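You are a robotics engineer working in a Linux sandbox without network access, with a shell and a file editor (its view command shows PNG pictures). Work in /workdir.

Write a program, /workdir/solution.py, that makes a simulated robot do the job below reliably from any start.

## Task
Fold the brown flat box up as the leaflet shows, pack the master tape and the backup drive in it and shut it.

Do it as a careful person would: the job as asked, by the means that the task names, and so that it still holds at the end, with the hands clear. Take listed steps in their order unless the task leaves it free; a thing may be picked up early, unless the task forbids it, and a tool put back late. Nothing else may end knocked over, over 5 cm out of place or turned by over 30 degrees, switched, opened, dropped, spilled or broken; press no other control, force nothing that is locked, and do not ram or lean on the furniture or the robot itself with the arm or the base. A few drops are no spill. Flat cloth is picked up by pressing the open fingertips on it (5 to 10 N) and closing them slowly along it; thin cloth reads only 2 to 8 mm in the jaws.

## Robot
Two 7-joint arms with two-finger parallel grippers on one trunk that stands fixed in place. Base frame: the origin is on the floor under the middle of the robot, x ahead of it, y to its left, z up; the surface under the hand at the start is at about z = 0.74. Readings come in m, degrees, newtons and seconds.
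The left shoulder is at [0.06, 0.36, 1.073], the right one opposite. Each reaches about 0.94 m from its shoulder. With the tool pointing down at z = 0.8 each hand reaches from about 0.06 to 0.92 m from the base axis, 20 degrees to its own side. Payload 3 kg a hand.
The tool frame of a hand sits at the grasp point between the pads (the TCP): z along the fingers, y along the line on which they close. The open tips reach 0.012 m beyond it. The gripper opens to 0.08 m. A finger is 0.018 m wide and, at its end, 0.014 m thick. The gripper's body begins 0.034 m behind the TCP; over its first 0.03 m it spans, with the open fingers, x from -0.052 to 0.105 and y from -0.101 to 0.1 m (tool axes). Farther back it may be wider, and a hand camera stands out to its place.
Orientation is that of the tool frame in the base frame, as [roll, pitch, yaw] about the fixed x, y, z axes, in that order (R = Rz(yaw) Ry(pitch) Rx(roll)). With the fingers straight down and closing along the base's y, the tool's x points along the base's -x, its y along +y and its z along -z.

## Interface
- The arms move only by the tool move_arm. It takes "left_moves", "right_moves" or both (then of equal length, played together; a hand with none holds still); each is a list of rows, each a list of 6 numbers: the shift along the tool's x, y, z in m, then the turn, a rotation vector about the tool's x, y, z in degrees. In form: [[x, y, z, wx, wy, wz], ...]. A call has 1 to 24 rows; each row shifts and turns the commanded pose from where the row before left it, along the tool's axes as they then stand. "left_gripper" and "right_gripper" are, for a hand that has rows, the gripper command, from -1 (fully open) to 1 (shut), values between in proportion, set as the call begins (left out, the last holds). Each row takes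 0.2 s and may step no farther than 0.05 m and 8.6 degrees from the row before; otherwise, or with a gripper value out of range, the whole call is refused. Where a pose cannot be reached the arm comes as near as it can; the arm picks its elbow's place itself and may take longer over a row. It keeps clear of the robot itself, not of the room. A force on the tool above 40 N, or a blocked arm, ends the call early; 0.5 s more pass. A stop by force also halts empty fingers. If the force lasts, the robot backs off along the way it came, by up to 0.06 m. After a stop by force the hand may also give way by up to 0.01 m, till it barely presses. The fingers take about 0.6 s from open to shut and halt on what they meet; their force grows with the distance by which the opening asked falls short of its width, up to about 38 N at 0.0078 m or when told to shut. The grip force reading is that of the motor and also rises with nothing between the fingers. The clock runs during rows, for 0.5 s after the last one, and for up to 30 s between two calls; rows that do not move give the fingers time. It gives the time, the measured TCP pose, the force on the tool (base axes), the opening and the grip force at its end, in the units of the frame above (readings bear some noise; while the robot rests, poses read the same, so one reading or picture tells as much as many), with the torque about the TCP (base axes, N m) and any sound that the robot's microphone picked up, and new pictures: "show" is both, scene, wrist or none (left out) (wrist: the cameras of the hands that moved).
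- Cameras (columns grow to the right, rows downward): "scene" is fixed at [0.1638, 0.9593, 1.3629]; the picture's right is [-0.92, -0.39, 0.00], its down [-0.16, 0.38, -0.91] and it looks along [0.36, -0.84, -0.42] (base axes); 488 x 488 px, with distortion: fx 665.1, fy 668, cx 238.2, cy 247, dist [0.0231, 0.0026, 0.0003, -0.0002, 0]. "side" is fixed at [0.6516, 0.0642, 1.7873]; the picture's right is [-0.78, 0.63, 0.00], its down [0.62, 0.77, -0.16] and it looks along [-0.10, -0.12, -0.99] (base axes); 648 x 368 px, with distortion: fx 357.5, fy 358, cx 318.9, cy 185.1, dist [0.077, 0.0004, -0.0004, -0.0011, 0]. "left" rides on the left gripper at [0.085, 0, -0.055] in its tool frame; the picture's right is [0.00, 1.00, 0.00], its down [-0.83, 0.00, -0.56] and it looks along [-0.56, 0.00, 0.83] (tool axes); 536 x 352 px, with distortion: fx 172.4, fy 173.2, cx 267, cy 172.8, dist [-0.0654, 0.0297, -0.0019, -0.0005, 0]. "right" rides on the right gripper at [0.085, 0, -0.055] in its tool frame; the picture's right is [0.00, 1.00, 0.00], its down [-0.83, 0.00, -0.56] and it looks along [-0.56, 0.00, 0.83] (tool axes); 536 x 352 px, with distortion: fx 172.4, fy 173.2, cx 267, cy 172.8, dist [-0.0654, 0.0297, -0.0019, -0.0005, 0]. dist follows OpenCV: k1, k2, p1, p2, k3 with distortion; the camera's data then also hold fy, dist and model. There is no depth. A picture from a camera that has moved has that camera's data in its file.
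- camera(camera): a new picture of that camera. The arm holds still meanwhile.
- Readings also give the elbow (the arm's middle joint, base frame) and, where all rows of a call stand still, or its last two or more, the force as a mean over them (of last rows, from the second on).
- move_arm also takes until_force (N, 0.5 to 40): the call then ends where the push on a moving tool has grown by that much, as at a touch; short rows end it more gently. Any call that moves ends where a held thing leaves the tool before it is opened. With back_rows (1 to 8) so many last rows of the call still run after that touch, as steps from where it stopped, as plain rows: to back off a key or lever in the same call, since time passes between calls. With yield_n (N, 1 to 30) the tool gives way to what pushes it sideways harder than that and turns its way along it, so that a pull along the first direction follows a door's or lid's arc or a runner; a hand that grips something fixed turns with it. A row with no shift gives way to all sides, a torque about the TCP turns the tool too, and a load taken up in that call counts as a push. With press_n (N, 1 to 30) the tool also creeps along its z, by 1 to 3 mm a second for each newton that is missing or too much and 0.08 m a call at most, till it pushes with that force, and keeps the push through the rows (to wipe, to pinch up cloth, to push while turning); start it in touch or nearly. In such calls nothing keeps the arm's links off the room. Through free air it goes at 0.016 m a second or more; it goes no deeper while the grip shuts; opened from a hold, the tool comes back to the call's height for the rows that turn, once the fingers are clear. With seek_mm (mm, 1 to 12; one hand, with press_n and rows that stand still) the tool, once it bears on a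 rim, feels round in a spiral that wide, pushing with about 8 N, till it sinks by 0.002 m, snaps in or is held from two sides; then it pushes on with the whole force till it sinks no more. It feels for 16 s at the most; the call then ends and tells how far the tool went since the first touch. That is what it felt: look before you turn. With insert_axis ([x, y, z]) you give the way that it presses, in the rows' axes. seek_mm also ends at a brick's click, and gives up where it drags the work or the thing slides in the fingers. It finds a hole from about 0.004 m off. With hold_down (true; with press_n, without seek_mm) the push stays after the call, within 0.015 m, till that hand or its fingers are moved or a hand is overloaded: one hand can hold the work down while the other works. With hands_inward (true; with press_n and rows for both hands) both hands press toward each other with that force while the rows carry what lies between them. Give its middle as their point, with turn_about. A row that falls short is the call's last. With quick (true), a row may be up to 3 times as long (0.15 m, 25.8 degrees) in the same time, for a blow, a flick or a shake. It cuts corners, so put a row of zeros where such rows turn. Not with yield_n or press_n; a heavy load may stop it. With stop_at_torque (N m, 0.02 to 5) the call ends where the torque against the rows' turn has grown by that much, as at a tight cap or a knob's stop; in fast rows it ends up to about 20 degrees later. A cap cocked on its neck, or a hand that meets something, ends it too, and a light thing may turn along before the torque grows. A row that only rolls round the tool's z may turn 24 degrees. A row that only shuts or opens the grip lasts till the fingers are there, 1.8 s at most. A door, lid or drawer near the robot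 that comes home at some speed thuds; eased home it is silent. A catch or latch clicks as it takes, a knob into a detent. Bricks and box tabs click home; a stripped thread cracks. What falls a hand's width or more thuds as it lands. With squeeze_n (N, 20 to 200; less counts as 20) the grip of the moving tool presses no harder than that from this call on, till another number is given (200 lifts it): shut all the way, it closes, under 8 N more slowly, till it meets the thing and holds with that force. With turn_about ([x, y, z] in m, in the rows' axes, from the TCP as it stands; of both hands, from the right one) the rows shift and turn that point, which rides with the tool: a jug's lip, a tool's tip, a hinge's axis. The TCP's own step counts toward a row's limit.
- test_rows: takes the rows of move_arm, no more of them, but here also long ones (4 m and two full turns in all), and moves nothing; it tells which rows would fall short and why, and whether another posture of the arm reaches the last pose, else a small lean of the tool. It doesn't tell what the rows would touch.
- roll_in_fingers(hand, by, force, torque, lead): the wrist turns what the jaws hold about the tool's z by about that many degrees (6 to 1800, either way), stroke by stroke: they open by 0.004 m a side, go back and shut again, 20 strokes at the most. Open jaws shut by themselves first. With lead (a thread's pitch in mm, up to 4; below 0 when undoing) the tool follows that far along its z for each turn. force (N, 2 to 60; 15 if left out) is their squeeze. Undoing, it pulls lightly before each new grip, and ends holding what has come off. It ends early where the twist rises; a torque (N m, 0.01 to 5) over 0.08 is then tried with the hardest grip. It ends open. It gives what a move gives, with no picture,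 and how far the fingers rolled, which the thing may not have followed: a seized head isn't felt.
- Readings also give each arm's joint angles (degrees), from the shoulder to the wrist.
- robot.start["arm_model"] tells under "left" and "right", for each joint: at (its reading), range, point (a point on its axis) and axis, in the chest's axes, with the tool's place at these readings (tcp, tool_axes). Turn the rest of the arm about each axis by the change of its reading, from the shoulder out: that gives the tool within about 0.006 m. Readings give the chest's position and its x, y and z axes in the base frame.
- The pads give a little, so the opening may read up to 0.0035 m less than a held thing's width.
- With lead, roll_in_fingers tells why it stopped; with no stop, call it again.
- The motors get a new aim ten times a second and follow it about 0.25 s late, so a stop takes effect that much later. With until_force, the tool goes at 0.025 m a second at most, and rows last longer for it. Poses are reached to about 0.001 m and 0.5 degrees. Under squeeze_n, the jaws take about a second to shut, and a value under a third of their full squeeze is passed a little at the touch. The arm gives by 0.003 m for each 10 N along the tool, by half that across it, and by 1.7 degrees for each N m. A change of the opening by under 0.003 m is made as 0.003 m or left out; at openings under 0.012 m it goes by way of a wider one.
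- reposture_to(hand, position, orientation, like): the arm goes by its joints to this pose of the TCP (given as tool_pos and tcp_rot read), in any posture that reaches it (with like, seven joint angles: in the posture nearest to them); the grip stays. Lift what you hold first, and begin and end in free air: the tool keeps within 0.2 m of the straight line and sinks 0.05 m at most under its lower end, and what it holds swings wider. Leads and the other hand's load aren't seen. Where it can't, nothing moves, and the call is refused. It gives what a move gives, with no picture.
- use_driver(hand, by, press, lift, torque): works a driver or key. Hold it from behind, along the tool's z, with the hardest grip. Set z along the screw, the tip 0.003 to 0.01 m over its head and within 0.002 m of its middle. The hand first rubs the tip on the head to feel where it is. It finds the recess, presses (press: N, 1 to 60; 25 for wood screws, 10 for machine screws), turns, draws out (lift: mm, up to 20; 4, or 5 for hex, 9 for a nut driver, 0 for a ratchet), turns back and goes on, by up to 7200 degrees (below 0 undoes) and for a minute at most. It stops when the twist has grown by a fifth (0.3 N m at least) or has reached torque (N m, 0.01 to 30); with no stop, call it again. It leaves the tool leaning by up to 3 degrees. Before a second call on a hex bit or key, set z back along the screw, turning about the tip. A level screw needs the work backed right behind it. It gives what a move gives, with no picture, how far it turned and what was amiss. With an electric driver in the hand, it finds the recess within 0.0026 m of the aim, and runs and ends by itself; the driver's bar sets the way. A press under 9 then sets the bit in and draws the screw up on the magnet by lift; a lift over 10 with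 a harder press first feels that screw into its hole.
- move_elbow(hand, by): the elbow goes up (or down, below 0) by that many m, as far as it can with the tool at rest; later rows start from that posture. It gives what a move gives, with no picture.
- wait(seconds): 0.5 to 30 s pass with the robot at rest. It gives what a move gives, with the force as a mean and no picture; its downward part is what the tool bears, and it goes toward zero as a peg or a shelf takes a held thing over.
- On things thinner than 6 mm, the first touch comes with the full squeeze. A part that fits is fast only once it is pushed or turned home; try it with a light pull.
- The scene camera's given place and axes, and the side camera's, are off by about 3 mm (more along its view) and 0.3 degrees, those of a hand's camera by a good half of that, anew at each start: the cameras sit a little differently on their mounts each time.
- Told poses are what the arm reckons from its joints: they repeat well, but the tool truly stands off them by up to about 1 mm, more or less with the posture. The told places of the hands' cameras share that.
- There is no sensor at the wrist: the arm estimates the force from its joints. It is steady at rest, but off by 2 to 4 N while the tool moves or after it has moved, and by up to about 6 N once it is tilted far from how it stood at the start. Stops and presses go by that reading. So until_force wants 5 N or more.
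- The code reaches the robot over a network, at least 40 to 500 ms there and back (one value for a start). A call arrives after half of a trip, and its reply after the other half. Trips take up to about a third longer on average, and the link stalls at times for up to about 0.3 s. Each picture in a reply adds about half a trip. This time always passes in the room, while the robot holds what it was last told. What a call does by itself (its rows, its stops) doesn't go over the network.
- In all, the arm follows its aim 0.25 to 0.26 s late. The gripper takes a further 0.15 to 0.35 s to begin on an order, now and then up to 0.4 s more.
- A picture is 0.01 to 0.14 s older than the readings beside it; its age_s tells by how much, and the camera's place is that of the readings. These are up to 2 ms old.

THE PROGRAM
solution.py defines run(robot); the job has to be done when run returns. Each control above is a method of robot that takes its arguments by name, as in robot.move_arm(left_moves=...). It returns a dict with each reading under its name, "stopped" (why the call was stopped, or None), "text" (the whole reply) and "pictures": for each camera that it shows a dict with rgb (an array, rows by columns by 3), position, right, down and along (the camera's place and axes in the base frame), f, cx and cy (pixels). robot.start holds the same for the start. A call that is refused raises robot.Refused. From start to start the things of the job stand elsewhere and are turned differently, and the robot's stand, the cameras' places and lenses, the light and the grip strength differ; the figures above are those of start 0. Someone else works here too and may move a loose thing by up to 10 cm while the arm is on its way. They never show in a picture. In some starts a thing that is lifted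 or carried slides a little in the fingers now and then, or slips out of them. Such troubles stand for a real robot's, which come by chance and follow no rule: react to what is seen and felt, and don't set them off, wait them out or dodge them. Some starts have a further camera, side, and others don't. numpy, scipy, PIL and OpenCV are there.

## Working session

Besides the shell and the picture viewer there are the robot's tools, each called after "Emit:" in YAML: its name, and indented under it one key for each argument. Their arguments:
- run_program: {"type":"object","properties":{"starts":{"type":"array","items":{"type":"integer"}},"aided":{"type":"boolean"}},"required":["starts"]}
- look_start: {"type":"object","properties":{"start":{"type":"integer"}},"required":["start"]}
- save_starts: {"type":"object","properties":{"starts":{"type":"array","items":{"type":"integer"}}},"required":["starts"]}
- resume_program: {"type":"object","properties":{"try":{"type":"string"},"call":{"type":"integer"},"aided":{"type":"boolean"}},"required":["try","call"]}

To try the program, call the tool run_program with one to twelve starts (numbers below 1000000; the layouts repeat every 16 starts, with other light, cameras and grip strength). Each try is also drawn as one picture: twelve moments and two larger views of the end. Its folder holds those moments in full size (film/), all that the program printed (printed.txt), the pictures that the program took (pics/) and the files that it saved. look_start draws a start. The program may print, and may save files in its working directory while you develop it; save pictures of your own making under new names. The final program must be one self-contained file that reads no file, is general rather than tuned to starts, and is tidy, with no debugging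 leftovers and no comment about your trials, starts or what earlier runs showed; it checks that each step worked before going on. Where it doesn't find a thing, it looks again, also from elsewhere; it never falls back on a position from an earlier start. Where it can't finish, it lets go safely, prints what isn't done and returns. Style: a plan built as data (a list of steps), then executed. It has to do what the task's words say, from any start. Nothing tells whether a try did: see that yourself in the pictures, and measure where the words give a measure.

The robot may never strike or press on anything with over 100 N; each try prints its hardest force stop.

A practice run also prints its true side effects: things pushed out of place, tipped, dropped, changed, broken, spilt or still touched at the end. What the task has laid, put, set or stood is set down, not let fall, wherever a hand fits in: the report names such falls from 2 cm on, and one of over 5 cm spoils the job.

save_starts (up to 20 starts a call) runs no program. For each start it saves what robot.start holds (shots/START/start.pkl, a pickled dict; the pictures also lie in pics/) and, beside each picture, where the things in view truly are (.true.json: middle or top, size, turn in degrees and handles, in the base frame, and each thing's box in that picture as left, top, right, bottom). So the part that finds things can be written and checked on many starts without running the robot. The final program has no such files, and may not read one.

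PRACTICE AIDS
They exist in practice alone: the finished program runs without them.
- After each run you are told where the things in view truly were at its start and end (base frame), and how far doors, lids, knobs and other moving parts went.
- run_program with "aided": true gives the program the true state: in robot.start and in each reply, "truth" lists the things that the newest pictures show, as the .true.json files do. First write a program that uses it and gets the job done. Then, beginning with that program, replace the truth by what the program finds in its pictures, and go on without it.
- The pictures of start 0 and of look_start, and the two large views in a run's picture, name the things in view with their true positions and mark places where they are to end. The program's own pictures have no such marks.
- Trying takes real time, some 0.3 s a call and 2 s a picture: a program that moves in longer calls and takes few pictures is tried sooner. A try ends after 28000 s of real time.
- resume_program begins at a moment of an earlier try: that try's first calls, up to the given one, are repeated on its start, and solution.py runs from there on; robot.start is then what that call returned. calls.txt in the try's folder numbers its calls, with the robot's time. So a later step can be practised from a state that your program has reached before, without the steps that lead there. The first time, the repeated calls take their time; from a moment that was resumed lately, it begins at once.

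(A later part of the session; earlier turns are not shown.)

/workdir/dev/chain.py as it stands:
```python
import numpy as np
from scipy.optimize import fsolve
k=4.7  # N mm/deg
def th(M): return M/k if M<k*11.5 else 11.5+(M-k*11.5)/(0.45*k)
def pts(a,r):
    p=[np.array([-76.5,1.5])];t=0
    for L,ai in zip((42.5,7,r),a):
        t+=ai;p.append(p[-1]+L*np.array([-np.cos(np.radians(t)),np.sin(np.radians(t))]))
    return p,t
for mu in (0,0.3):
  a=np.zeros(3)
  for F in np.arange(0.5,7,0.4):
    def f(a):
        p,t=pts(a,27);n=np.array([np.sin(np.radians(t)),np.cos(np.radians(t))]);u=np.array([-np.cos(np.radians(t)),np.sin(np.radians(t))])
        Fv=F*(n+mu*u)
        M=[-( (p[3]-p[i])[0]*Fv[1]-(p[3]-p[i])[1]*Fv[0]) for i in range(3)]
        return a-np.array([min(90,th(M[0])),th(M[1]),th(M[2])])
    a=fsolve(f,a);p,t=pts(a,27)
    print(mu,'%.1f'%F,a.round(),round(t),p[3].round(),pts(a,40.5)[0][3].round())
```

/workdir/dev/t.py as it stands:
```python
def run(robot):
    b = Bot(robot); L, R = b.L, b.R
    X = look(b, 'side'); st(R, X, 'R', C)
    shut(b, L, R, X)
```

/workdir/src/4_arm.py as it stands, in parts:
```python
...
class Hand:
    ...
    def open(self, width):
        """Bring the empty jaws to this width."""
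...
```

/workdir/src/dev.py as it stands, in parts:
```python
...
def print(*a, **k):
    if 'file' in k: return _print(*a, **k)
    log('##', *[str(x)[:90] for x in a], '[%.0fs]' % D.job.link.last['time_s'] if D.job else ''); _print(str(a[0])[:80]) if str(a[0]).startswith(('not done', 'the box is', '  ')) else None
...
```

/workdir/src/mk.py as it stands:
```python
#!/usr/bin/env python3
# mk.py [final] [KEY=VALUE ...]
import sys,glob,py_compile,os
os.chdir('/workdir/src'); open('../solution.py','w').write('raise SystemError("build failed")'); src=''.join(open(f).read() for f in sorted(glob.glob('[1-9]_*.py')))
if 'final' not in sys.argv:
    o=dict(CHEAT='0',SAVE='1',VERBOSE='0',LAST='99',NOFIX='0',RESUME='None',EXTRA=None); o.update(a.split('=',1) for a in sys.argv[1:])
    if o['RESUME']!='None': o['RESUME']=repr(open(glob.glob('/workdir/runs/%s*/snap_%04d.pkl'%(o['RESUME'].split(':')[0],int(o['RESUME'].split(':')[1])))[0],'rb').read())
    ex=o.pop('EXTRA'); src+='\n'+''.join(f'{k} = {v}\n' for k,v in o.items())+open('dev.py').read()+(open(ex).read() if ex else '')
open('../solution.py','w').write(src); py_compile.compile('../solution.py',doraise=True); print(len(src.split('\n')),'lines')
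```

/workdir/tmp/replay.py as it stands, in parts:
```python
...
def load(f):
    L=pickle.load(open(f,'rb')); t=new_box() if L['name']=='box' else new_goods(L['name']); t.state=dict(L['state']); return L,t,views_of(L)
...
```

```bash
cd /workdir/src; cat 2_see.py; cat ../tmp/ed.py; ls ../runs | tail -15
```

```text
# ------------------------------------------------------------------------------------------ seeing

CELL = 4  # the table is mapped in cells of this size, from this corner on
CORNER = vec(100, -1000)
GRID = np.stack(np.meshgrid(np.arange(100, 1150, CELL), np.arange(-1000, 800, CELL), indexing='ij'), -1)
CONTRAST = vec(2.5, 2.5, 0.8)  # hue counts for more than brightness, which shadows change


def grid_at(z):
    return np.dstack([GRID, np.full(GRID.shape[:2], z)])


def fill_hull(image, points, value=1):
    hull = cv2.convexHull(np.round(np.clip(points, -9999, 9999) * 16).astype(np.int32))
    cv2.fillConvexPoly(image, hull, value, shift=4)


class Lens:
    """What is learnt about a hand's camera: how it sits on its mount and how it shows the table."""

    def __init__(self):
        self.mount = np.zeros(6)  # a shift and a turn, in the camera's axes
        self.table_colour = None

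    def colours(self, rgb):
        red, green, blue = np.log(cv2.GaussianBlur(rgb.astype(np.float32), (0, 0), 0.7) + 3).transpose(2, 0, 1)
        image = np.dstack([red - green, blue - green, (red + green) / 2])
        if self.table_colour is None:
            pixels = image.reshape(-1, 3)
            greenness = -pixels[:, :2].sum(1)
            colour = np.median(pixels[greenness > np.percentile(greenness, 85)], 0)
            for _ in range(4):
                colour = np.median(pixels[np.linalg.norm(pixels[:, :2] - colour[:2], axis=1) < 0.08], 0)
            self.table_colour = colour
        return image - self.table_colour


class View:
    """One picture of a hand's camera. Pixels that show the hand itself are blanked."""

    def __init__(self, picture, lens, tool, opening):
        self.picture, self.lens, self.f = picture, lens, picture['f']
        self.image = lens.colours(np.asarray(picture['rgb']))
        hand = np.zeros(self.image.shape[:2], np.uint8)
        for side in (-1, 1):
            finger = [(x, side * (opening / 2 + y), z) for x in (-12, 12)
                      for y, z in ((-2, 14), (17, 14), (-2, -12), (42, -35), (8, -35))]
            fill_hull(hand, self.pixels(tool.p + finger @ tool.axes.T))
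        hand[int(self.pixels(tool.p + tool.axes @ (22, 0, -33))[1]):] = 1
        smooth = cv2.GaussianBlur(self.image, (0, 0), 0.8)
        self.kinds = np.linalg.norm(smooth[:, :, None, :2] - COLOURS[:, :2], axis=3).argmin(2)
        self.blank = hand > 0
        speck = abs(smooth[..., 2] - cv2.medianBlur(smooth[..., 2].copy(), 5)) > 0.06
        self.bare = (np.linalg.norm(smooth[..., :2], axis=2) < 0.09) & ~speck & ~self.blank
        self.image[self.blank] = np.nan

    def camera(self, mount=None):
        mount = self.lens.mount if mount is None else mount
        axes = np.array([self.picture[key] for key in ('right', 'down', 'along')]).T
        return self.picture['position'] + axes @ mount[:3], axes @ rotation(mount[3:])

    def pixels(self, points):
        eye, axes = self.camera()
        x, y, z = np.moveaxis((points - eye) @ axes, -1, 0)
        x, y = (np.clip(v / np.maximum(z, 1e-3), -9, 9) for v in (x, y))
        k1, k2, p1, p2, k3 = self.picture.get('dist', [0] * 5)
        r = x * x + y * y
        scale = 1 + r * (k1 + r * (k2 + r * k3))
        u = self.picture['cx'] + self.f * (x * scale + 2 * p1 * x * y + p2 * (r + 2 * x * x))
        v = self.picture['cy'] + self.picture.get('fy', self.f) * (y * scale + p1 * (r + 2 * y * y) + 2 * p2 * x * y)
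        return np.where(((z > 0) & (r < 9))[..., None], np.stack([u, v], -1), -99).astype(np.float32)

    def sample(self, image, points):
        return cv2.remap(image, self.pixels(points), None, cv2.INTER_LINEAR, borderValue=(np.nan,) * 4)

    def likeness(self, shows, points):
        """How much the picture speaks for a thing at each point, from 0 to 1; NaN where it isn't seen."""
        return self.sample(np.where(self.blank, np.nan, shows[self.kinds]).astype(np.float32), points)


# Edges that a view should show: which rim points, the ray to the edge that was found near each, the
# direction across it, how far off it lay in pixels, how strong it is and how much it counts.
Edges = namedtuple('Edges', 'which rays across offset strength weight')


def find_edges(thing, state, view, panels, window, ground):
    """Look for the edges of these panels within `window` pixels of where the state puts them."""
    which = np.flatnonzero(panels[thing.owner])
    points, tangents = thing.rim(state, which)
    eye, axes = view.camera()
    rays, distance = unit(points - eye), np.linalg.norm(points - eye, axis=1)
    across = unit(np.cross(tangents, rays))
    length = np.linalg.norm(view.pixels(points + 3 * tangents) - view.pixels(points - 3 * tangents), axis=1)
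    near, before = thing.cast(state, eye, rays - across * 0.7 / view.f, ground)
    far, after = thing.cast(state, eye, rays + across * 0.7 / view.f, ground)
    change = (after - before) * CONTRAST
    size = np.linalg.norm(change, axis=1)
    offsets = np.arange(-window - 1, window + 1.1, 0.5)
    profile = view.sample(view.image, eye + rays[:, None] + across[:, None] * offsets[:, None] / view.f)
    slope = np.einsum('nsk,nk->ns', profile[:, 4:] - profile[:, :-4], change * CONTRAST)
    slope, offsets = slope / np.maximum(size, 0.5)[:, None] ** 2, offsets[2:-2]
    shown = (size > 0.2) & (np.minimum(near, far) > distance - 4) & np.isfinite(slope[:, len(offsets) // 2])
    slope = np.nan_to_num(slope[shown])
    best = (slope * np.exp(-0.5 * (offsets / window) ** 2)).argmax(1)
    peak = np.maximum(slope, 1e-6) ** 3 * (abs(offsets - offsets[best, None]) < 1.6)
    offset = peak @ offsets / peak.sum(1)
    rays = rays[shown] + across[shown] * offset[:, None] / view.f
    across = unit(across[shown] - rays * (offset / view.f)[:, None])
    strength = np.clip(slope[np.arange(len(best)), best] / 0.4, 0, 1)
    weight = np.minimum(size / 0.6, 1) ** 2 * np.minimum(length / 5, 1)
    return Edges(which[shown], rays @ axes, across @ axes, offset, strength, weight[shown])


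def fit(thing, state, views, spread, panels, windows, ground=TABLE, lens=None):
    """Move the keys of `spread` (and the mount of `lens`) until the edges of `panels` match the views."""
    keys = list(spread)
    start = vec(*[state[key] for key in keys], *(lens.mount if lens else ()))
    sigma = vec(*spread.values(), *((2, 2, 2, 0.2, 0.2, 0.2) if lens else ()))
    least = vec(*[0 if key in PANELS and 'ear' not in key else -np.inf for key in keys], *[-np.inf] * 6 * bool(lens))
    values = start.copy()

    def misses(values, found):
        trial, mount = {**state, **dict(zip(keys, values))}, values[len(keys):] if lens else None
        out = []
        for view, edges in zip(views, found):
            eye, axes = view.camera(mount)
            rays = unit(thing.rim(trial, edges.which)[0] - eye) @ axes
            out.append((rays * edges.across).sum(1) * view.f)
        return np.concatenate(out)

    for window in windows:
        found = [find_edges(thing, state, view, panels, window, ground) for view in views]
        trust = np.concatenate([edges.weight * edges.strength ** 2 for edges in found])
        miss = misses(values, found)
        jacobian = np.array([misses(values + step, found) - miss for step in np.eye(len(values)) * 0.01]).T / 0.01
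        step = np.zeros(len(values))
        for scale in (window, window / 2, window / 4, max(window / 8, 0.5)):
            weight = 0.4 * trust / (1 + ((miss + jacobian @ step) / scale) ** 2)
            step = -np.linalg.solve((jacobian.T * weight) @ jacobian + np.diag(sigma ** -2),
                                    (jacobian.T * weight) @ miss + (values - start) / sigma ** 2)
        values = np.maximum(values + step, least)
        state = {**state, **dict(zip(keys, values))}
        if lens:
            lens.mount = values[len(keys):].copy()
    return state


def support(thing, state, views, panels, ground=TABLE):
    """How much edge the views bear out, and how much they should show."""
    found = [find_edges(thing, state, view, panels, 2, ground) for view in views]
    return vec(sum(edges.weight @ (edges.strength * np.exp(-(edges.offset / 2) ** 2)) for edges in found),
               sum(edges.weight.sum() for edges in found))


def search(thing, state, views, yaws, radius):
    """The state, within `radius` of the given one, whose silhouette best matches the views' colours."""
    half = int(max(np.linalg.norm(c[:, :2], axis=1).max() for c in thing.corners) / CELL) + 8
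    plane, here = state['z'] + thing.thickness, vec(state['x'], state['y'])
    maps = [np.nan_to_num(view.likeness(thing.shows, grid_at(plane)) - 0.4) for view in views]
    best, top = state, -np.inf
    for yaw in yaws:
        score, hulls = 0, thing.hulls({**state, 'yaw': yaw})
        for view, seen in zip(views, maps):
            eye, shape = view.camera()[0], np.zeros((2 * half + 1,) * 2, np.uint8)
            for hull in hulls:
                shadow = eye + (hull - eye) * ((eye[2] - plane) / np.maximum(eye[2] - hull[:, 2:], 20))
                fill_hull(shape, (shadow[:, 1::-1] - here[::-1]) / CELL + half)
            ring = cv2.dilate(shape, np.ones((7, 7), np.uint8)) - shape
            score = score + cv2.filter2D(seen, -1, shape / (shape.sum() + 1) - ring / (ring.sum() + 1))
        score[np.linalg.norm(GRID - here, axis=2) > radius] = -np.inf
        if score.max() > top:
            top, (x, y) = score.max(), GRID.reshape(-1, 2)[score.argmax()]
            best = {**state, 'x': x, 'y': y, 'yaw': yaw}
    return best


def recognise(thing, views, creases=None, radius=120, turn=24, ground=TABLE):
    """The state that the views show, and the share of its edges that they bear out.

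    `creases` gives the range of each crease whose angle is in doubt.
    """
    creases, state = creases or {}, thing.state
    loose = thing.hanging_on(creases)
    everything = np.ones_like(loose)
    place = {'x': 10, 'y': 10, 'yaw': 5}

    def best(states, panels):
        return max(states, key=lambda s: support(thing, s, views, panels, ground) @ (1, -0.3))

    starts = [state, search(thing, state, views, state['yaw'] + np.arange(-turn, turn + 1, 6), radius)]
    state = best([fit(thing, s, views, place, ~loose, (10, 6, 3, 2), ground) for s in starts], ~loose)
    if creases:
        angles = dict.fromkeys(creases, 20)
        tries = itertools.product(*[np.linspace(a, b, 2 + int((b - a) / 14)) for a, b in creases.values()])
        state = best([fit(thing, {**state, **dict(zip(creases, t))}, views, angles, loose, (7, 4, 2), ground)
                      for t in tries], loose)
        bent = {name: 5 for name in thing.names[1:] if abs(state[name]) > 5}
        state = fit(thing, state, views, {**place, **bent, **angles}, everything, (4, 3, 2), ground)
    borne_out, expected = support(thing, state, views, everything, ground)
    return state, borne_out / max(expected, 12 + len(thing.points) / 60)


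import sys
def sub(f,*pairs):
    p='/workdir/src/'+f if not f.startswith('/') else f
    import glob; p=glob.glob(p+'*')[0]; s=open(p).read()
    for a,b in zip(pairs[::2],pairs[1::2]):
        if a not in s: print('MISSING in',f,':',a[:70]); continue
        s=s.replace(a,b)
    open(p,'w').write(s)
def between(f,a,b,new):
    import glob; p=glob.glob('/workdir/src/'+f+'*')[0]; s=open(p).read(); i=s.index(a); j=s.index(b,i) if b else len(s)
    open(p,'w').write(s[:i]+new+s[j:])
086_start7
087_start7
088_start7
089_start7
090_start7
091_start7
092_start9
093_start1
093_start9
094_start9
095_start9
096_start9
097_start1
097_start3
097_start9
```

```bash
cd /workdir; R=097 ./L 0 | head -150
```

```text
== runs/097_start1
0 ## look over the table [0s]
10 see box 4 [516 -51 -124] q0.73 err [-1.4 -0.2 -0.1] 
10 see master 4 [707 114 -49] q0.79 err [-1.4 0.8 2.4] 
10 see backup 4 [479 167 -6] q0.83 err [-1.2 1.8 0.7] 
10 -> look over the table OK
10 room edge 260 wall -768
10 ## choose where to fold [19s]
10 place [515.6 -51.2 -124.1] [-5 -9 99 81.8] -> [510 -50 -90] [27.8 23.8 99 99 ] [24 24 24 24 24]
10 -> choose where to fold OK
10 ## move the master tape out of the way [19s]
14 see master 1 [706 113 -50] q0.81 err [-2.2 0.5 0.7] 
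25 see master 1 [700 229 -90] q0.86 err [-0.4 1.5 -0.3] 
25 -> move the master tape out of the way OK
25 ## move the backup drive out of the way [52s]
29 see backup 1 [482 165 -8] q0.87 err [2.1 -0.3 -0.5] 
42 see backup 1 [339 539 150] q0.84 err [-2.1 -0.2 -0.1] 
42 -> move the backup drive out of the way OK
42 ## feel the table with the right hand [86s]
42 place [515.6 -51.2 -124.1] [-5 -9 99 81.8] -> [510 -50 -90] [27.8 23.8 99 99 ] [24 24 24 24]
46 see box 1 [515 -50 -124] q0.82 err [-2.2 1.2 -0.4] 
56 see box 1 [467 -9 -125] q0.90 err [1.5 2.6 0.2] 
56 place [467.5 -9.4 -124.8] [42.9 38.9 99 80.3] -> [470 -10 -90] [52.6 63 99 99 ] [53 53 53 59]
58 see box 1 [464 -12 -125] q0.84 err [-1.8 0.4 -0 ] 
69 see box 1 [429 -19 -125] q0.90 err [2.4 2.9 0.3] 
69 place [429.4 -19.1 -124.7] [36.6 32.6 99 80.6] -> [430 -20 -90] [59 55 99 99] [55 55 55 55]
73 see box 1 [427 -17 -125] q0.86 err [-0 4.7 0.3] 
94 see box 1 [417 -50 -89] q0.86 err [-0.7 2.3 -0.5] 
99 see box 1 [418 -53 -88] q0.78 err [0.2 -1.2 -0.5] 
105 -> feel the table with the right hand OK
105 ## feel the table with the left hand [188s]
110 see box 1 [416 -54 -89] q0.80 err [-2 -1.7 -0.6] 
116 -> feel the table with the left hand OK
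116 ## calibrate the cameras [209s]
118 see box 1 [414 -54 -89] q0.80 err [-3.7 -1.8 -0.5] 
121 see box 1 [423 -52 -88] q0.77 err [5.4 -0.3 -0.5] 
127 see box 1 [416 -53 -88] q0.73 err [-1.7 -0.9 -0.4] 
130 see box 1 [420 -51 -88] q0.72 err [1.6 1.2 -0.4] 
131 -> calibrate the cameras OK
131 mount [0.5 3.5 1.4 -1 0.3 0 0.8 -0.6 740.4] [1.2 0.7 2.6 0.1 0.6 0.1 0 0 740.4]
131 ## fold up the left side [234s]
135 see box 1 [417 -53 -89] q0.90 err [-1.2 -1.1 -0.5] 
157 see box 1 [418 -54 -88] q0.88 err [0.1 -0.5 -0.3] LS 90/89 
157 -> fold up the left side OK
157 ## fold up the right side [279s]
164 see box 1 [417 -53 -88] q0.90 err [-0.7 1.1 -0.1] 
173 STOP in row 4 (right hand): the force on the tool passed its limit at 40 N (the readings are from after the stop); the commanded pose is now the me
173 ## the right hand stopped in row 4 (right hand): the force on the tool passed its limit at [304s]
185 see box 2 [415 -54 -88] q0.82 err [-2.6 -0.8 -0.4] RS 0/0 
185 ## fold up the right side [326s]
190 see box 1 [417 -52 -88] q0.89 err [-1 0.5 -0.2] 
212 see box 1 [417 -51 -88] q0.88 err [-1.6 1.6 -0 ] RS 88/88 
212 -> fold up the right side OK
212 ## the box is done [373s]
212 real 417s
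== runs/097_start3
0 ## look over the table [0s]
10 see box 4 [511 -213 -103] q0.76 err [2.2 -2.2 0.4] 
10 see master 4 [423 35 -41] q0.79 err [2.5 -1.9 -1.2] 
10 see backup 4 [580 2 -109] q0.83 err [1.6 -1.8 1.1] 
10 -> look over the table OK
10 room edge 260 wall -860
10 ## choose where to fold [19s]
10 -> choose where to fold OK
10 ## move the backup drive out of the way [19s]
14 see backup 1 [580 6 -110] q0.82 err [1.7 2.1 0.2] 
25 see backup 1 [610 65 -90] q0.82 err [0 -1.8 -0.3] 
25 -> move the backup drive out of the way OK
25 ## feel the table with the right hand [52s]
30 see box 1 [506 -214 -103] q0.77 err [-3.2 -2.5 0.2] 
35 -> feel the table with the right hand OK
35 ## feel the table with the left hand [71s]
38 REFUSED reposture_to was refused: it found no way there; nothing moved
39 STOP in row 14 (right hand): the force on the tool passed its limit at 44 N (the readings are from after the stop) (hand on the other arm); the com
39 ## the left hand stopped in row 14 (right hand): the force on the tool passed its limit at [81s]
46 see box 2 [507 -215 -103] q0.75 err [-2.7 -3.8 0.1] 
46 ## feel the table with the left hand [93s]
48 REFUSED reposture_to was refused: it found no way there; nothing moved
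49 STOP in row 12 (left hand): the force on the tool passed its limit at 46 N (the readings are from after the stop) (hand on the other arm); the comm
49 ## the left hand stopped in row 12 (left hand): the force on the tool passed its limit at 4 [103s]
56 see box 2 [507 -214 -103] q0.75 err [-2.6 -3.5 0.1] 
56 ## feel the table with the left hand [115s]
58 REFUSED reposture_to was refused: it found no way there; nothing moved
59 STOP in row 12 (right hand): the force on the tool passed its limit at 44 N (the readings are from after the stop) (hand on the other arm); the com
59 ## the left hand stopped in row 12 (right hand): the force on the tool passed its limit at [124s]
65 see box 2 [507 -215 -103] q0.75 err [-2.7 -3.5 0.1] 
65 ## feel the table with the left hand [135s]
67 REFUSED reposture_to was refused: it found no way there; nothing moved
68 STOP in row 12 (left hand): the force on the tool passed its limit at 44 N (the readings are from after the stop) (hand on the other arm); the comm
68 ## the left hand stopped in row 12 (left hand): the force on the tool passed its limit at 4 [145s]
74 see box 2 [507 -214 -103] q0.75 err [-2.8 -3.4 0.1] 
76 ## not done: feel the table with the left hand [165s]
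76 real 166s
== runs/097_start9
0 ## look over the table [0s]
10 see box 4 [507 -149 153] q0.77 err [-0.6 -0.3 0 ] 
10 see master 4 [329 53 -42] q0.83 err [-1.4 -1.5 1 ] 
10 see backup 4 [625 68 -99] q0.89 err [-1.5 -0.5 -1.7] 
10 -> look over the table OK
10 room edge 260 wall -864
10 ## choose where to fold [21s]
10 place [507.4 -149.3 153 ] [69.4 67.7 99 -36 ] -> [510 -130 -90] [27 23 99 99] [23 23 23 23 20]
10 -> choose where to fold OK
10 ## move the master tape out of the way [21s]
14 see master 1 [330 54 -43] q0.95 err [0.2 0 -0 ] 
25 see master 1 [330 160 0] q0.93 err [0.4 -0 0 ] 
25 -> move the master tape out of the way OK
25 ## move the backup drive out of the way [58s]
29 see backup 1 [626 70 -98] q0.98 err [0.5 2.3 -0.5] 
35 STOP in row 22 (left hand): the held thing left the tool; the commanded pose is now the measured one
35 ## the left hand stopped in row 22 (left hand): the held thing left the tool; the commanded [80s]
44 see box 2 [506 -150 153] q0.83 err [-2.1 -1.1 0.1] 
44 ## feel the table with the right hand [97s]
44 place [505.9 -150.1 153.1] [70.2 67.7 99 -36.2] -> [510 -150 -90] [27 23 99 99] [23 23 23 23]
48 see box 1 [507 -151 153] q0.63 err [-1.4 -1.7 0.3] 
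60 see box 1 [520 -102 153] q0.79 err [1.8 -2.8 -0.1] 
60 place [519.8 -101.8 152.9] [19 82.2 99 -35.8] -> [510 -100 -90] [27 23 99 99] [23 23 23 23]
60 ## the blank cannot be reached from two sides [131s]
66 see box 2 [515 -100 153] q0.82 err [-2.5 -0.9 -0 ] 
66 ## feel the table with the right hand [146s]
66 place [515.5 -99.9 153 ] [19.8 85.4 99 -35.9] -> [510 -100 -90] [27 23 99 99] [23 23 23 23]
66 ## the blank cannot be reached from two sides [146s]
72 see box 2 [515 -100 153] q0.82 err [-2.7 -1.5 -0 ] 
72 ## feel the table with the right hand [165s]
72 place [515.3 -100.5 153 ] [19.8 85.4 99 -35.9] -> [510 -100 -90] [27 23 99 99] [23 23 23 23]
72 ## the blank cannot be reached from two sides [165s]
78 see box 2 [515 -100 153] q0.82 err [-2.6 -1.4 -0 ] 
78 ## feel the table with the right hand [183s]
78 place [515.4 -100.4 153 ] [19.8 85.4 99 -35.9] -> [510 -100 -90] [27 23 99 99] [23 23 23 23]
78 ## the blank cannot be reached from two sides [183s]
84 see box 2 [515 -100 153] q0.82 err [-2.6 -1.4 -0.1] 
86 ## not done: feel the table with the right hand [211s]
86 real 229s
```

```bash
cd /workdir; ls runs/091*/snap*; R=091 ./L 380 | tail -30; tail -3 runs/091_start7/calls.txt
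```

```text
runs/091_start7/snap_0290.pkl
runs/091_start7/snap_0353.pkl
runs/091_start7/snap_0395.pkl
384 -> fold up the left wing OK
384 ## fold up the right wing [676s]
384 place [507.4 -63.7 -75.1] [61 -51 99 61.2] -> [490 -40 -55] [19 62.6 99 22.9] [17 27 26 26 5]
386 see box 1 [508 -63 -75] q0.81 err [1.3 0.9 -0.1] LS 97/89 WT 90/81 
395 see box 1 [495 -42 -66] q0.82 err [1.4 2.3 -0 ] LS 97/89 WT 90/81 
399 see box 1 [494 -42 -66] q0.88 err [0.4 2.2 0 ] LS 97/89 WT 90/81 
423 see box 1 [493 -41 -66] q0.88 err [-1 1.5 0.3] RW 94/95 WT 90/81 IW 89/98 
423 -> fold up the right wing OK
423 ## fold up the flap [744s]
423 place [493 -41.5 -65.7] [1 45 99 -13.9] -> [490 -40 -55] [17 85 99 40.7] [27 26 26 5]
427 see box 1 [494 -41 -66] q0.80 err [-0.1 2.2 -0.1] WT 90/81 IW 89/98 
435 see box 1 [492 -36 -63] q0.82 err [-0.6 2.8 0.1] WT 90/81 IW 89/98 
435 place [492.4 -36.2 -62.9] [-13.4 53 99 0.8] -> [490 -40 -55] [17 85 99 40.7] [27 26 26 5]
437 see box 1 [493 -36 -63] q0.79 err [-0.2 2.8 0.1] WT 90/81 IW 89/98 
445 see box 1 [492 -36 -63] q0.83 err [-0.6 2.1 -0.5] WT 90/81 IW 89/98 
445 place [492.4 -35.9 -62.5] [-13.4 57 99 2.6] -> [490 -40 -55] [17 85 99 40.7] [27 26 26 5]
447 see box 1 [493 -36 -63] q0.79 err [0.4 2.2 -0.5] WT 90/81 IW 89/98 
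455 see box 1 [491 -37 -61] q0.81 err [-0.7 2.4 -0.3] WT 90/81 IW 89/98 
455 place [491.3 -36.6 -61.3] [-7 61 99 9.2] -> [490 -40 -55] [17 85 99 40.7] [27 26 26 5]
456 see box 1 [491 -36 -61] q0.81 err [-0.8 2.8 -0.4] WT 90/81 IW 89/98 
464 see box 1 [492 -37 -61] q0.81 err [-1 3.1 -0.2] WT 90/81 IW 89/98 
464 place [492 -36.9 -61.2] [-7 61 99 9.2] -> [490 -40 -55] [17 85 99 40.7] [27 26 26 5]
466 see box 1 [492 -37 -61] q0.80 err [-0.7 3.1 -0 ] WT 90/81 IW 89/98 
474 see box 1 [491 -37 -61] q0.81 err [-0.9 2.9 -0.7] WT 90/81 IW 89/98 
474 place [491.1 -37.1 -60.7] [-7 65 99 12.3] -> [490 -40 -55] [17 85 99 40.7] [27 26 26 5]
475 see box 1 [491 -37 -61] q0.80 err [-0.7 3 -0.7] WT 90/81 IW 89/98 
483 see box 1 [491 -36 -60] q0.81 err [-0.2 2.6 -0 ] WT 90/81 IW 89/98 
483 ## the box does not get to a place with room [833s]
483 halt
483 real 621s
481 831.8 s move_arm
482 832.6 s move_arm
483 832.6 s camera
```

```bash
cd /workdir/src; ./mk.py RESUME=091_start7:395 NOFIX=1; python3 -c "
import pickle
S=pickle.load(open('/workdir/runs/091_start7/snap_0395.pkl','rb')); print(S['index'],S['box'],S['goods'])"
```

```text
1697 lines
17 {'x': np.float64(495.44930563289756), 'y': np.float64(-41.742364392709376), 'yaw': np.float64(-66.03827592892397), 'z': 0, 'front wall': np.float64(88.56518071793893), 'wall top': np.float64(89.90147685326254), 'inner wall': np.float64(90.85824599640695), 'back wall': 0.0, 'lid': 0.0, 'flap': 0.0, 'left side': np.float64(96.53107323534016), 'left front ear': np.float64(84.66938309154322), 'left back ear': np.float64(81.97459926705787), 'left wing': np.float64(95.66454845545933), 'right side': np.float64(92.69996130275456), 'right front ear': np.float64(83.81944535586122), 'right back ear': np.float64(83.96349656823415), 'right wing': 0.0} {'master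 tape': {'x': np.float64(488.1317098080237), 'y': np.float64(229.9940473185988), 'yaw': np.float64(89.93320757348835), 'z': 0}, 'backup drive': {'x': np.float64(778.2794657551367), 'y': np.float64(238.90367355330312), 'yaw': np.float64(-90.14473331294197), 'z': 0}}
```

Emit:
resume_program:
  try: "091_start7"
  call: 395
  aided: true

```text
start 7: the program ran to its end; ended at 856 s after 89 calls; force stops 1, the hardest at 40 N; side effects: masters box back is still touched; picture: runs/098_start7/film.png
truly, at the start (base frame, m): brown flat box middle [0.533, -0.047, 0.741], turned -93.0 degrees; master tape middle [0.555, 0.146, 0.748], turned -15.0 degrees; brown flat box inside top [0.535, -0.047, 0.743], turned -93.0 degrees; backup drive middle [0.78, 0.147, 0.749], turned -132.0 degrees; brown flat box right back ear middle [0.624, -0.16, 0.741], turned to 0.0 degrees (shut 90.0, open 0.0); brown flat box right lid wing middle [0.721, -0.156, 0.741], turned to 0.0 degrees (shut 90.0, open 0.0); brown flat box right side middle [0.527, -0.155, 0.741], turned to 0.0 degrees (shut 90.0, open 0.0); brown flat box back wall middle [0.631, -0.052, 0.741], turned to -0.0 degrees (shut 90.0, open 0.0); brown flat box lid middle [0.724, -0.058, 0.741], turned to 0.0 degrees (shut 90.0, open 0.0); purple strip knob middle [0.508, 0.328, 0.749], turned -110.0 degrees; brown strip knob middle [0.568, 0.276, 0.749], turned -80.0 degrees; brown flat box right front ear middle [0.426, -0.149, 0.741], turned to -0.0 degrees (shut 90.0, open 0.0); orange fader cap middle [0.568, 0.328, 0.748], turned -105.0 degrees; brown strip knob middle [0.508, 0.38, 0.749], turned -125.0 degrees; brown flat box lid flap middle [0.812, -0.063, 0.741], turned to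 0.0 degrees (shut 90.0, open 0.0); red key cap middle [0.568, 0.38, 0.747], turned -78.0 degrees
truly, at the end (base frame, m): brown flat box middle [0.493, -0.044, 0.741], turned -55.0 degrees; master tape middle [0.49, 0.231, 0.748], turned 90.0 degrees; backup drive middle [0.779, 0.238, 0.749], turned -90.0 degrees; brown flat box back wall middle [0.573, 0.013, 0.741], turned to -0.0 degrees (shut 90.0, open 0.0); brown flat box lid flap middle [0.72, 0.118, 0.742], turned to 0.3 degrees (shut 90.0, open 0.0); brown flat box left back ear middle [0.519, 0.051, 0.763], turned to 81.3 degrees (shut 90.0, open 0.0); brown flat box right back ear middle [0.591, -0.051, 0.763], turned to 82.2 degrees (shut 90.0, open 0.0); brown flat box lid middle [0.648, 0.067, 0.741], turned to 0.0 degrees (shut 90.0, open 0.0); brown flat box left lid wing middle [0.604, 0.134, 0.758], turned to 95.3 degrees (shut 90.0, open 0.0); brown flat box right lid wing middle [0.697, 0.003, 0.758], turned to 95.1 degrees (shut 90.0, open 0.0); brown flat box left side middle [0.442, 0.026, 0.763], turned to 89.4 degrees (shut 90.0, open 0.0); brown flat box right side middle [0.543, -0.115, 0.763], turned to 89.1 degrees (shut 90.0, open 0.0); yellow key cap middle [0.628, 0.276, 0.747], turned -78.0 degrees; brown flat box inner wall middle [0.436, -0.085, 0.764], turned to 97.8 degrees (shut 90.0, open 0.0); brown flat box wall top middle [0.433, -0.087, 0.785], turned to 81.1 degrees (shut 90.0, open 0.0); brown flat box front wall middle [0.43, -0.089, 0.763], turned to 89.4 degrees (shut 90.0, open 0.0)
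truly, parts that move: brown flat box right back ear turns from 90 (shut) to 0 (open) degrees: 0 at the start, 0 to 82.5 on the way, 82.2 at the end; brown flat box right lid wing turns from 90 (shut) to 0 (open) degrees: 0 at the start, -0.1 to 172 on the way, 95.1 at the end; brown flat box right side turns from 90 (shut) to 0 (open) degrees: 0 at the start, 0 to 89.3 on the way, 89.1 at the end; brown flat box back wall turns from 90 (shut) to 0 (open) degrees: -0 at the start, -0.1 to 0.3 on the way, -0 at the end; brown flat box lid turns from 90 (shut) to 0 (open) degrees: 0 at the start, -0.1 to 9.1 on the way, 0 at the end; brown flat box right front ear turns from 90 (shut) to 0 (open) degrees: -0 at the start, -0 to 90 on the way, 89.5 at the end; brown flat box lid flap turns from 90 (shut) to 0 (open) degrees: 0 at the start, -0.1 to 1.1 on the way, 0.3 at the end; brown flat box left back ear turns from 90 (shut) to 0 (open) degrees: 81.5 at the start, 81.3 to 81.5 on the way, 81.3 at the end
  the left hand stopped in row 4 (left hand): the force on the tool passed its l
```

```bash
cd /workdir; ./L 0 | tail -30
```

```text
== runs/098_start7
395 ## fold up the right wing [694s]
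399 see box 1 [494 -42 -66] q0.88 err [0.3 2.5 0 ] LS 97/89 
426 see box 1 [493 -42 -66] q0.88 err [-0.9 1.2 0.4] RW 95/95 WT 90/81 IW 90/98 
426 -> fold up the right wing OK
426 ## fold up the flap [748s]
426 place [493.1 -41.8 -65.6] [1 45 99 -13.8] -> [490 -40 -55] [17 85 99 40.7] [27 26 26 5]
430 see box 1 [488 -36 -66] q0.71 err [-6.3 7.1 -0.5] WT 90/81 IW 90/98 
440 see box 1 [492 -42 -55] q0.87 err [-1.3 2.4 -0.4] WT 90/81 IW 90/98 
447 see box 1 [491 -41 -55] q0.88 err [-2.2 3 -0.1] WT 90/81 IW 90/98 
469 see box 1 [492 -43 -55] q0.90 err [-0.9 0.6 -0.9] LF 4/0 WT 91/81 IW 89/98 
469 -> fold up the flap NOT OK
469 ## fold up the flap [829s]
476 see box 1 [492 -41 -55] q0.87 err [-0.5 3.3 -0.6] WT 91/81 IW 89/98 
484 STOP in row 4 (left hand): the force on the tool passed its limit at 40 N (the readings are from after the stop); the commanded pose is now the mea
484 ## the left hand stopped in row 4 (left hand): the force on the tool passed its limit at 40 [856s]
484 halt
484 real 415s
```

```bash
cd /workdir; grep -n "flap\|def \|LF" dev/ops.py | head -60; cat src/tr.py; sed -n 440,485p runs/098_start7/calls.txt | head -5
```

```text
1:def vec(az): return A(cosd(az), sind(az), 0)
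2:def ang(b, k):
5:def pry(b, h, X, edge, out, az, N=21, l0=2.4, last=((0, 8, 3), (0, 6, 3))):
11:    def rep(t): h.sync(); st(h, X, t+' %.1f g%.0f' % (np.linalg.norm(unturn(X.R.T@h.R, 0)[1]), h.read('grip_force')))
21:def pry_until(b, h, k, edge, out, az, **kw):
26:def hold(g, X, x, y, lean=12, w=80, z=110):
30:def holdat(g, X, xy, az, lean=12, z=110):
32:def servo(h, pose, cap=33, n=4):
37:def overfold(b, h, X, hinge, out, az, L=43, lean=15, end=160):
39:    def P(r, z): return X.pose(A(*hinge, z)+d*r, az, d[:2]*lean, at)
40:    def arc(t):
49:def ear(b, h, X, s, f, end=168):
51:    def B(e, back=0, z=24):
58:def clamp(g, X, s, y, lean=22, z=90, low=17):
62:def unclamp(g, z=80):
64:def chain(b, h, X, x=45):
65:    def B(y, z, lean, w, back=0): return X.pose((x, y, z), 0, (0, -lean), (0, -(w/2+back), 12))
75:def aside(h, X, y=0, z=130):
78:def lock(b, h, X, x=45):
79:    def B(y, z, lean, w): return X.pose((x, y, z), 0, (0, -lean), (0, w/2, 12))
80:    def F(t, lean, w, r=36): return B(-76.5-r*cosd(t)-1.5*sind(t), 1.5+r*sind(t)-1.5*cosd(t), lean, w)
89:def lift(b, h, X, x=-20):
90:    def G(a, lean):
97:def lidpt(bw, psi, r, h):
99:def winglift(b, h, X, p0=0, top=122, r=70, x=-83):
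100:    def G(a): return X.pose((x, *lidpt(max(0, a-15)*.36 if a > p0 else 0, a, r, 20)), 90, (0, -a*.49), at=(0, 0, 0))
105:def backwall(b, h, X, x=0, y0=250):
106:    def P(y, z): return X.pose((x, y, z), 90, (0, 24), at=C)
107:    def arc(t): return P(74.5+43*cosd(t), 43*sind(t)-7.5) if t < 66 else P(76.5+34*cosd(t)+1.5*sind(t), 1.5+34*sind(t)-1.5*cosd(t))
114:def slide(g, X, Y):
117:def crease(b, h, X, hinge, out, L=43, end=165, press=0):
119:    def P(r, z, lean=15): return X.pose(A(*hinge, z)+d*r, out, d[:2]*lean, C)
120:    def arc(t):
129:def raise_lid(b, h, X, r=70, x=-80.5):
130:    def G(bw, lid): return X.pose((x, *lidpt(bw, bw+lid, r, 20)), 90, (0, -(bw+lid)*.48), at=(0, 0, 0))
135:def item(b, name):
139:def pack(b, h, X, name, x):
147:def shut(b, h, g, X, x=0):
148:    def H(B, s, lean, back=0): return X.pose((x, 76.5+43*cosd(B)+2+back, 1.5+43*sind(B)), 90, (0, lean), at=(-9, 0, 12-s))
149:    def G(y, z): return X.pose((0, y, z), -90, (0, -38), at=C)
150:    def rep(t): st(h, X, t, C); st(g, X, t, C); look(b, 'side')
_send=Hand.send
def send(self,rows,jaws=None,**o):
    try: return _send(self,rows,jaws,**o)
    finally:
        if getattr(D,'tr',0) and self.pose.p[2]<40:
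            p=D.job.box.frame.local(self.pose); log('   ',self.name[0],p.p+p.axes@TIP,tool_angles(p.axes,0)[1:],'F',D.job.box.frame.axes.T@self.reading('force'),'w%.1f g%.0f'%(self.opening,self.reading('grip_force')), 'P' if 'press_n' in o else '')
Hand.send=send
def traced(cls):
    f=cls.run
    def g(self,job):
        D.tr=1
        try: f(self,job)
        finally: D.tr=0
    cls.run=g

440 777.7 s camera
441 780.7 s move_arm
442 783.8 s reposture_to
443 787.2 s reposture_to
444 788.8 s move_arm
```

View /workdir/runs/098_start7/film.png

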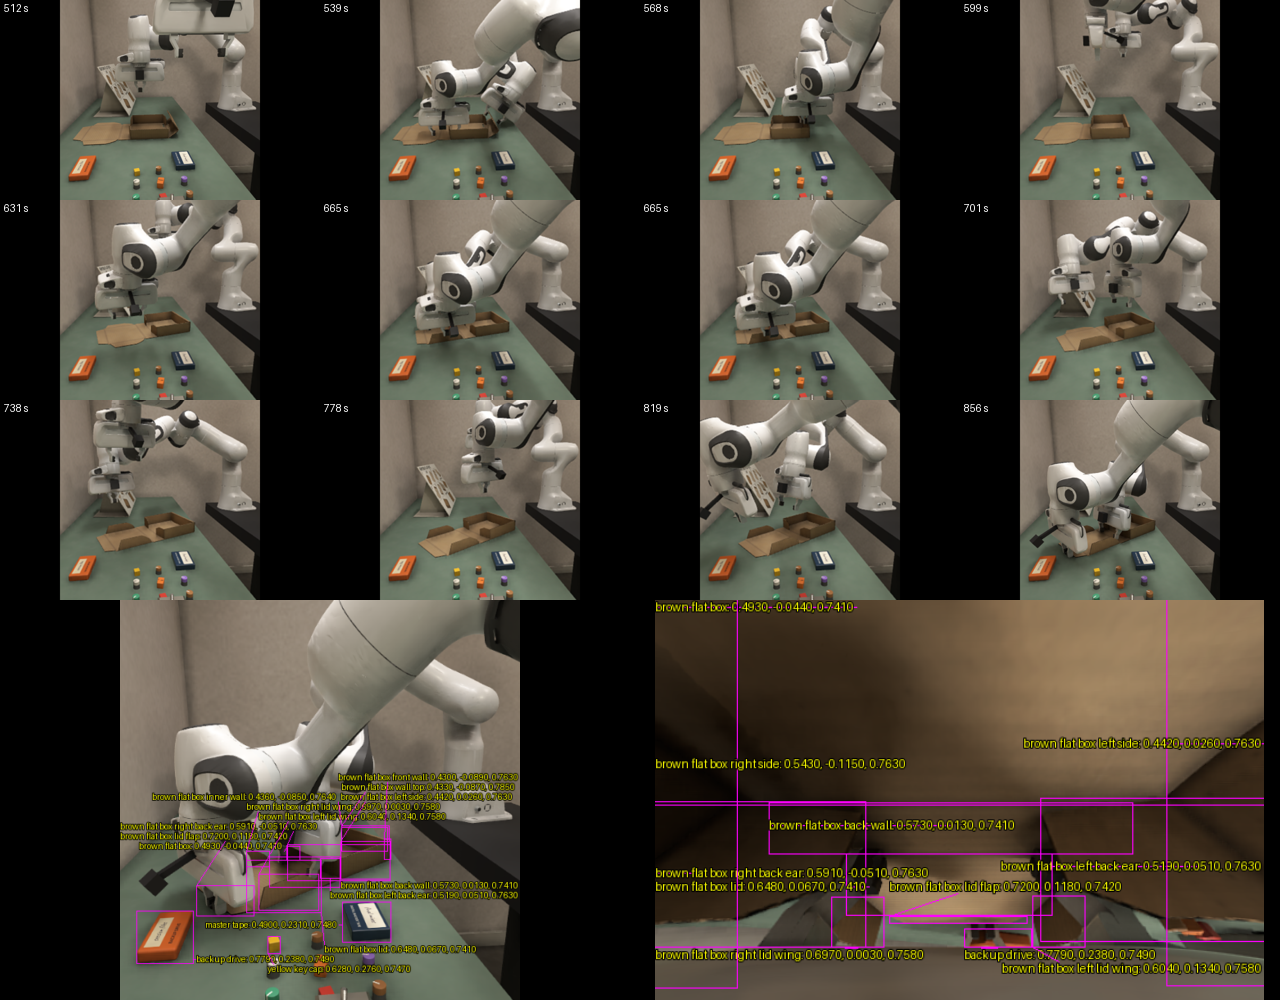

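```bash
cd /workdir; sed -n 26,36p dev/ops.py; sed -n 114,170p dev/ops.py; ls dev; grep -l "262" dev/* | head; grep -n "262" dev/*.py | head
```

```text
def hold(g, X, x, y, lean=12, w=80, z=110):
    s = 1 if g.name == 'right' else -1
    land(g, X, (s*x, y, 3), 90-s*90, (s*lean, 0), w=w, n=23, at=(9, 0, 12), z=z)
C = (-9, 0, 12)
def holdat(g, X, xy, az, lean=12, z=110):
    land(g, X, (*xy, 3), az, vec(az)[:2]*lean, w=80, n=23, at=(9, 0, 12), z=z)
def servo(h, pose, cap=33, n=4):
    for i in range(n):
        e = pose[0]-h.meas()[0]; room = (cap-np.linalg.norm(h.read('force')))/3
        if np.linalg.norm(e) < .7 or room < .5: break
        if not h.shift(e*min(1.3, room/np.linalg.norm(e)), step=2): break
def slide(g, X, Y):
    g.sync(); M = Y.R@X.R.T
    g.go((Y.o+M@(g.p-X.o), M@g.R), step=10, deg=3)
def crease(b, h, X, hinge, out, L=43, end=165, press=0):
    d = vec(out)
    def P(r, z, lean=15): return X.pose(A(*hinge, z)+d*r, out, d[:2]*lean, C)
    def arc(t):
        rho = np.interp(t, (100, 125), (L-9, L-7))
        return P(rho*cosd(t)+1.5*sind(t), 1.5+rho*sind(t)-1.5*cosd(t), np.interp(t, (100, 160), (15, 2)))
    h.over(P(L+6, 7), w=0, z=60)
    h.go(P(L-3, 7), P(.73*L, .68*L-8), *[arc(t) for t in range(50, end-5, 15)], arc(end), step=7); st(h, X, 'push', C)
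    if press: h.press(press, 10)
    st(h, X, 'end', C); look(b, h.name)
    back = min(75, .56*end-18)
    h.go(*[arc(t) for t in np.arange(end-15, back, -15)], arc(back), P(L*cosd(back)+8, L+14), step=8)
def raise_lid(b, h, X, r=70, x=-80.5):
    def G(bw, lid): return X.pose((x, *lidpt(bw, bw+lid, r, 20)), 90, (0, -(bw+lid)*.48), at=(0, 0, 0))
    h.over(G(0, 0), w=36, z=110); h.grip(0, 3, squeeze_n=20); h.jaw(2)
    for path in (((2, 10), (5, 22), (10, 35), (18, 45), (30, 47), (45, 45)), ((58, 38), (70, 30), (80, 23), (88, 17)), ((75, 29), (60, 44), (45, 60)), ((44, 45), (42, 30))):
        h.go(*[G(*a) for a in path], step=12); st(h, X, 'lift'); look(b, 'side')
    h.jaw(36); h.shift(h.R[:, 2]*-45); look(b, 'side')
def item(b, name):
    for t in b.truth:
        if t['name'] == name:
            log('  item', name, t['centre'], t['yaw'], t['tilt']); return Frame(t['centre'][0]*1000, t['centre'][1]*1000, t['yaw']), t['size'][1]*1000
def pack(b, h, X, name, x):
    look(b, 'side'); I, w = item(b, name)
    az = 0 if abs(wrap(I.yaw-150)) < 90 else 180
    h.over(I.pose((0, 0, 4), az), w=w+14, z=120); h.grip(0, 4, squeeze_n=30); st(h, I, 'grip')
    h.up(70); h.grip(None, 3); st(h, I, 'lifted')
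    q = X.inv(h.p); h.free((X.pose((-230, q[1], 58), 0)[0], h.R), X.pose((-230, 0, 58), -90))
    h.over(X.pose((x, 0, 14), -90), z=70); h.go(X.pose((x, 0, 6.5), -90), step=3, until_force=6); st(h, X, 'set')
    h.grip(w+7, 4); st(h, X, 'open'); h.up(64); look(b, h.name); item(b, name)
def shut(b, h, g, X, x=0):
    def H(B, s, lean, back=0): return X.pose((x, 76.5+43*cosd(B)+2+back, 1.5+43*sind(B)), 90, (0, lean), at=(-9, 0, 12-s))
    def G(y, z): return X.pose((0, y, z), -90, (0, -38), at=C)
    def rep(t): st(h, X, t, C); st(g, X, t, C); look(b, 'side')
    g.go(G(-90, 30)); g.go(G(-78.5, 30), step=4); rep('stop')
    h.fly(H(36, 10, 28, 122), w=0, z=200); log('== ready', b.n); rep('ready')
    h.go(H(36, 10, 28, 10), step=15); h.go(*[H(*a) for a in ((42, 10, 28), (55, 10, 26), (70, 12, 20), (85, 15, 5, -1), (90, 20, 0, -2), (90, 32, -15, -3))], step=5, deg=3); rep('ajar'); log('== ajar', b.n)
    g.go(G(-96, 30), G(-96, 72), step=10); rep('up')
    g.go(G(-82, 72), G(-76, 67.5), G(-69, 63.5), G(-62.5, 62.5), step=3); rep('tuck')
    h.go(H(90, 35, -19, -3), step=2, deg=1); rep('in')
    g.go(G(-85, 66), G(-110, 80), step=6); rep('off')
    h.go(H(90, 41, -27, -3), step=2, deg=1.5); rep('home'); log('== home', b.n)
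    h.go(H(90, 35, -19, -3), H(90, 30, -12, 6), H(90, 20, 0, 30), step=4); rep('free')
    h.up(150); b.r.wait(seconds=20); look(b, 'side')
chain.py
e1.py
e2.py
e3.py
e4.py
kin.py
lg.sh
lib0.py
lib1.py
mk.sh
ops.py
s1.py
t.py
```

```bash
cd /workdir; grep -n "LF\|262\|296" dev/e*.py dev/t.py dev/chain.py dev/s1.py | cut -c1-260 | head; sed -n 89,98p dev/ops.py; grep -l "LF=5[0-9]" runs/0[3-6]*/printed.txt runs/0[3-6]*/log.txt 2>/dev/null | head -3
```

```text
def lift(b, h, X, x=-20):
    def G(a, lean):
        p = A(0, 76.5, 1.5)+43*A(0, cosd(a*.6), sind(a*.6))+143*A(0, cosd(a), sind(a))+16*A(0, -sind(a), cosd(a))
        return X.pose((x, *p[1:]), 180, (0, -lean))
    h.over(G(0, 0), w=40, z=80); h.grip(0, 3, squeeze_n=20); h.jaw(2)
    h.go(*[G(a, a*.8) for a in (10, 20, 30, 40, 50, 58)], step=15); st(h, X, 'lift'); look(b, 'side')
    h.go(*[G(a, a*.8) for a in (45, 30, 18)], step=15); st(h, X, 'lower'); look(b, 'side')
    h.jaw(40); h.shift(h.R[:, 2]*-35); look(b, 'side')
def lidpt(bw, psi, r, h):
    return A(76.5, 1.5)+43*A(cosd(bw), sind(bw))+r*A(cosd(psi), sind(psi))+h*A(-sind(psi), cosd(psi))
runs/057_start0/log.txt
runs/058_start0/log.txt
runs/059_start0/log.txt
```

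```bash
cd /workdir; cut -c1-200 runs/057_start0/log.txt | head -60; ls runs/057_start0; grep -n "def run" -A25 runs/057_start0/solution.py 2>/dev/null | tail -30
```

```text
LOOK 1  box 410 -29 y-90 t0 LBE=79 RBE=84 LW=78 RW=78 LF=20 LS=91 RS=91 IW=91 WT=88 FW=89
6 push l p [-40.8 252.5  26.1] F [-0.3  4.9  0.3] w0.0
6 end l p [-40.8 252.5  26.1] F [-0.3  4.9  0.3] w0.0
LOOK 7  box 410 -29 y-90 t0 LF=117 LBE=79 RBE=84 LID=2 LW=78 RW=78 LS=91 RS=91 IW=91 WT=88 FW=89
LOOK 11  box 410 -29 y-90 t0 LF=58 LBE=79 RBE=84 LW=78 RW=78 LS=91 RS=91 WT=88 IW=91 FW=89
== LF 11
  ELB left 13 27 -> 45 0.0 [ 0.1  0.2 -0.1]
20 land r p [ 54.1 190.7   3.1] F [ 4.5 -6.8 22.5] w80.1
23 push l p [-57.8 189.9  11.8] F [-4.4  0.8  4.6] w0.0
24 end l p [-56.3 190.    6.2] F [-1.3 -1.6 12.6] w0.0
LOOK 25  box 410 -29 y-90 t0 LW=172 RW=78 LF=58 LBE=79 RBE=84 LS=91 RS=91 IW=91 WT=88 FW=89
LOOK 28  box 410 -29 y-90 t0 LW=96 RW=78 LBE=79 RBE=84 LF=58 LS=91 RS=91 IW=91
== LW 28
35 land l p [-54.4 189.    2.2] F [-5.1 -4.8 22. ] w79.8
39 push r p [ 57.2 186.   10.9] F [1.6 1.2 2.1] w0.0
40 end r p [ 56.2 186.1   6.6] F [ 2.2 -0.6 14.5] w0.0
LOOK 41  box 410 -29 y-90 t0 RW=172 LW=96 LF=58 RBE=84 LBE=79 RS=91 LS=91 IW=91 WT=88 FW=89
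LOOK 44  box 410 -29 y-90 t0 RW=96 LW=96 LF=58 LBE=79 RBE=84 RS=91 LS=91 IW=91 WT=88 FW=89
== RW 44
50 clamp r p [ 87.  -38.5  25. ] F [ 0.7 -1.  -1.2] w2.4
54 lift l p [-82.8  97.5  94.1] F [-3.   6.5  3.6] w2.8
LOOK 55  box 406 -30 y-89 t0 LW=89 RS=91 LID=37 LBE=85 IW=92 WT=87 FW=89 LF=58 BW=46 RBE=87 LS=89 RW=96
56 lift l p [-82.6  53.  102.6] F [-6.5  7.5 12.3] w2.8
LOOK 57  box 406 -30 y-89 t0 LW=90 RS=91 LID=5 IW=92 WT=87 LBE=90 FW=89 LS=89 LF=58 RBE=90 BW=91 RW=96
58 lift l p [-82.8  82.8  89.8] F [-5.2  5.6 13.5] w2.8
LOOK 59  box 406 -30 y-89 t0 LW=90 RS=91 LBE=85 LID=51 IW=92 WT=87 FW=89 LS=89 BW=45 LF=58 RBE=87 RW=96
60 lift l p [-79.1 115.4  92.9] F [ 1.  -5.5 -0.8] w2.8
LOOK 61  box 414 -30 y-91 t1 LW=91 RS=90 LID=36 LBE=84 IW=92 WT=87 FW=89 LF=58 BW=40 RBE=86 LS=89 RW=96
LOOK 64  box 410 -29 y-90 t0 RS=90 LW=91 IW=92 WT=87 FW=89 LID=20 LBE=84 RBE=85 LF=58 LS=89 BW=36 RW=96
== lifted 64
calls.txt
film
film.png
log.txt
pics
printed.txt
solution.py
307:def run(robot):
308-    b = Bot(robot); L, R = b.L, b.R
309-    X = look(b, 'left')
310-    L.over(X.pose((-40, 290, 110), 90), z=110)
311-    crease(b, L, X, (-40, 262.5), 90, L=34, end=118); R.up(110); X = look(b, 'left'); log('== LF', b.n)
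312-    L.over(X.pose((-130, 190, 110), 180), z=110)
313-    holdat(R, X, (55, 190), 0); crease(b, L, X, (-82.3, 190), 180, L=33.7, press=14); R.over(X.pose((120, 185, 70), 0), z=70); X = look(b, 'left'); log('== LW', b.n)
314-    holdat(L, X, (-55, 190), 180, z=70); crease(b, R, X, (82.3, 185), 0, L=33.7, press=14); L.up(70); X = look(b, 'right'); log('== RW', b.n)
315-    L.over(X.pose((-80, 190, 110), 90), z=110)
316-    clamp(R, X, 1, -38, lean=30, low=25)
317-    raise_lid(b, L, X); log('== lifted', b.n)
```

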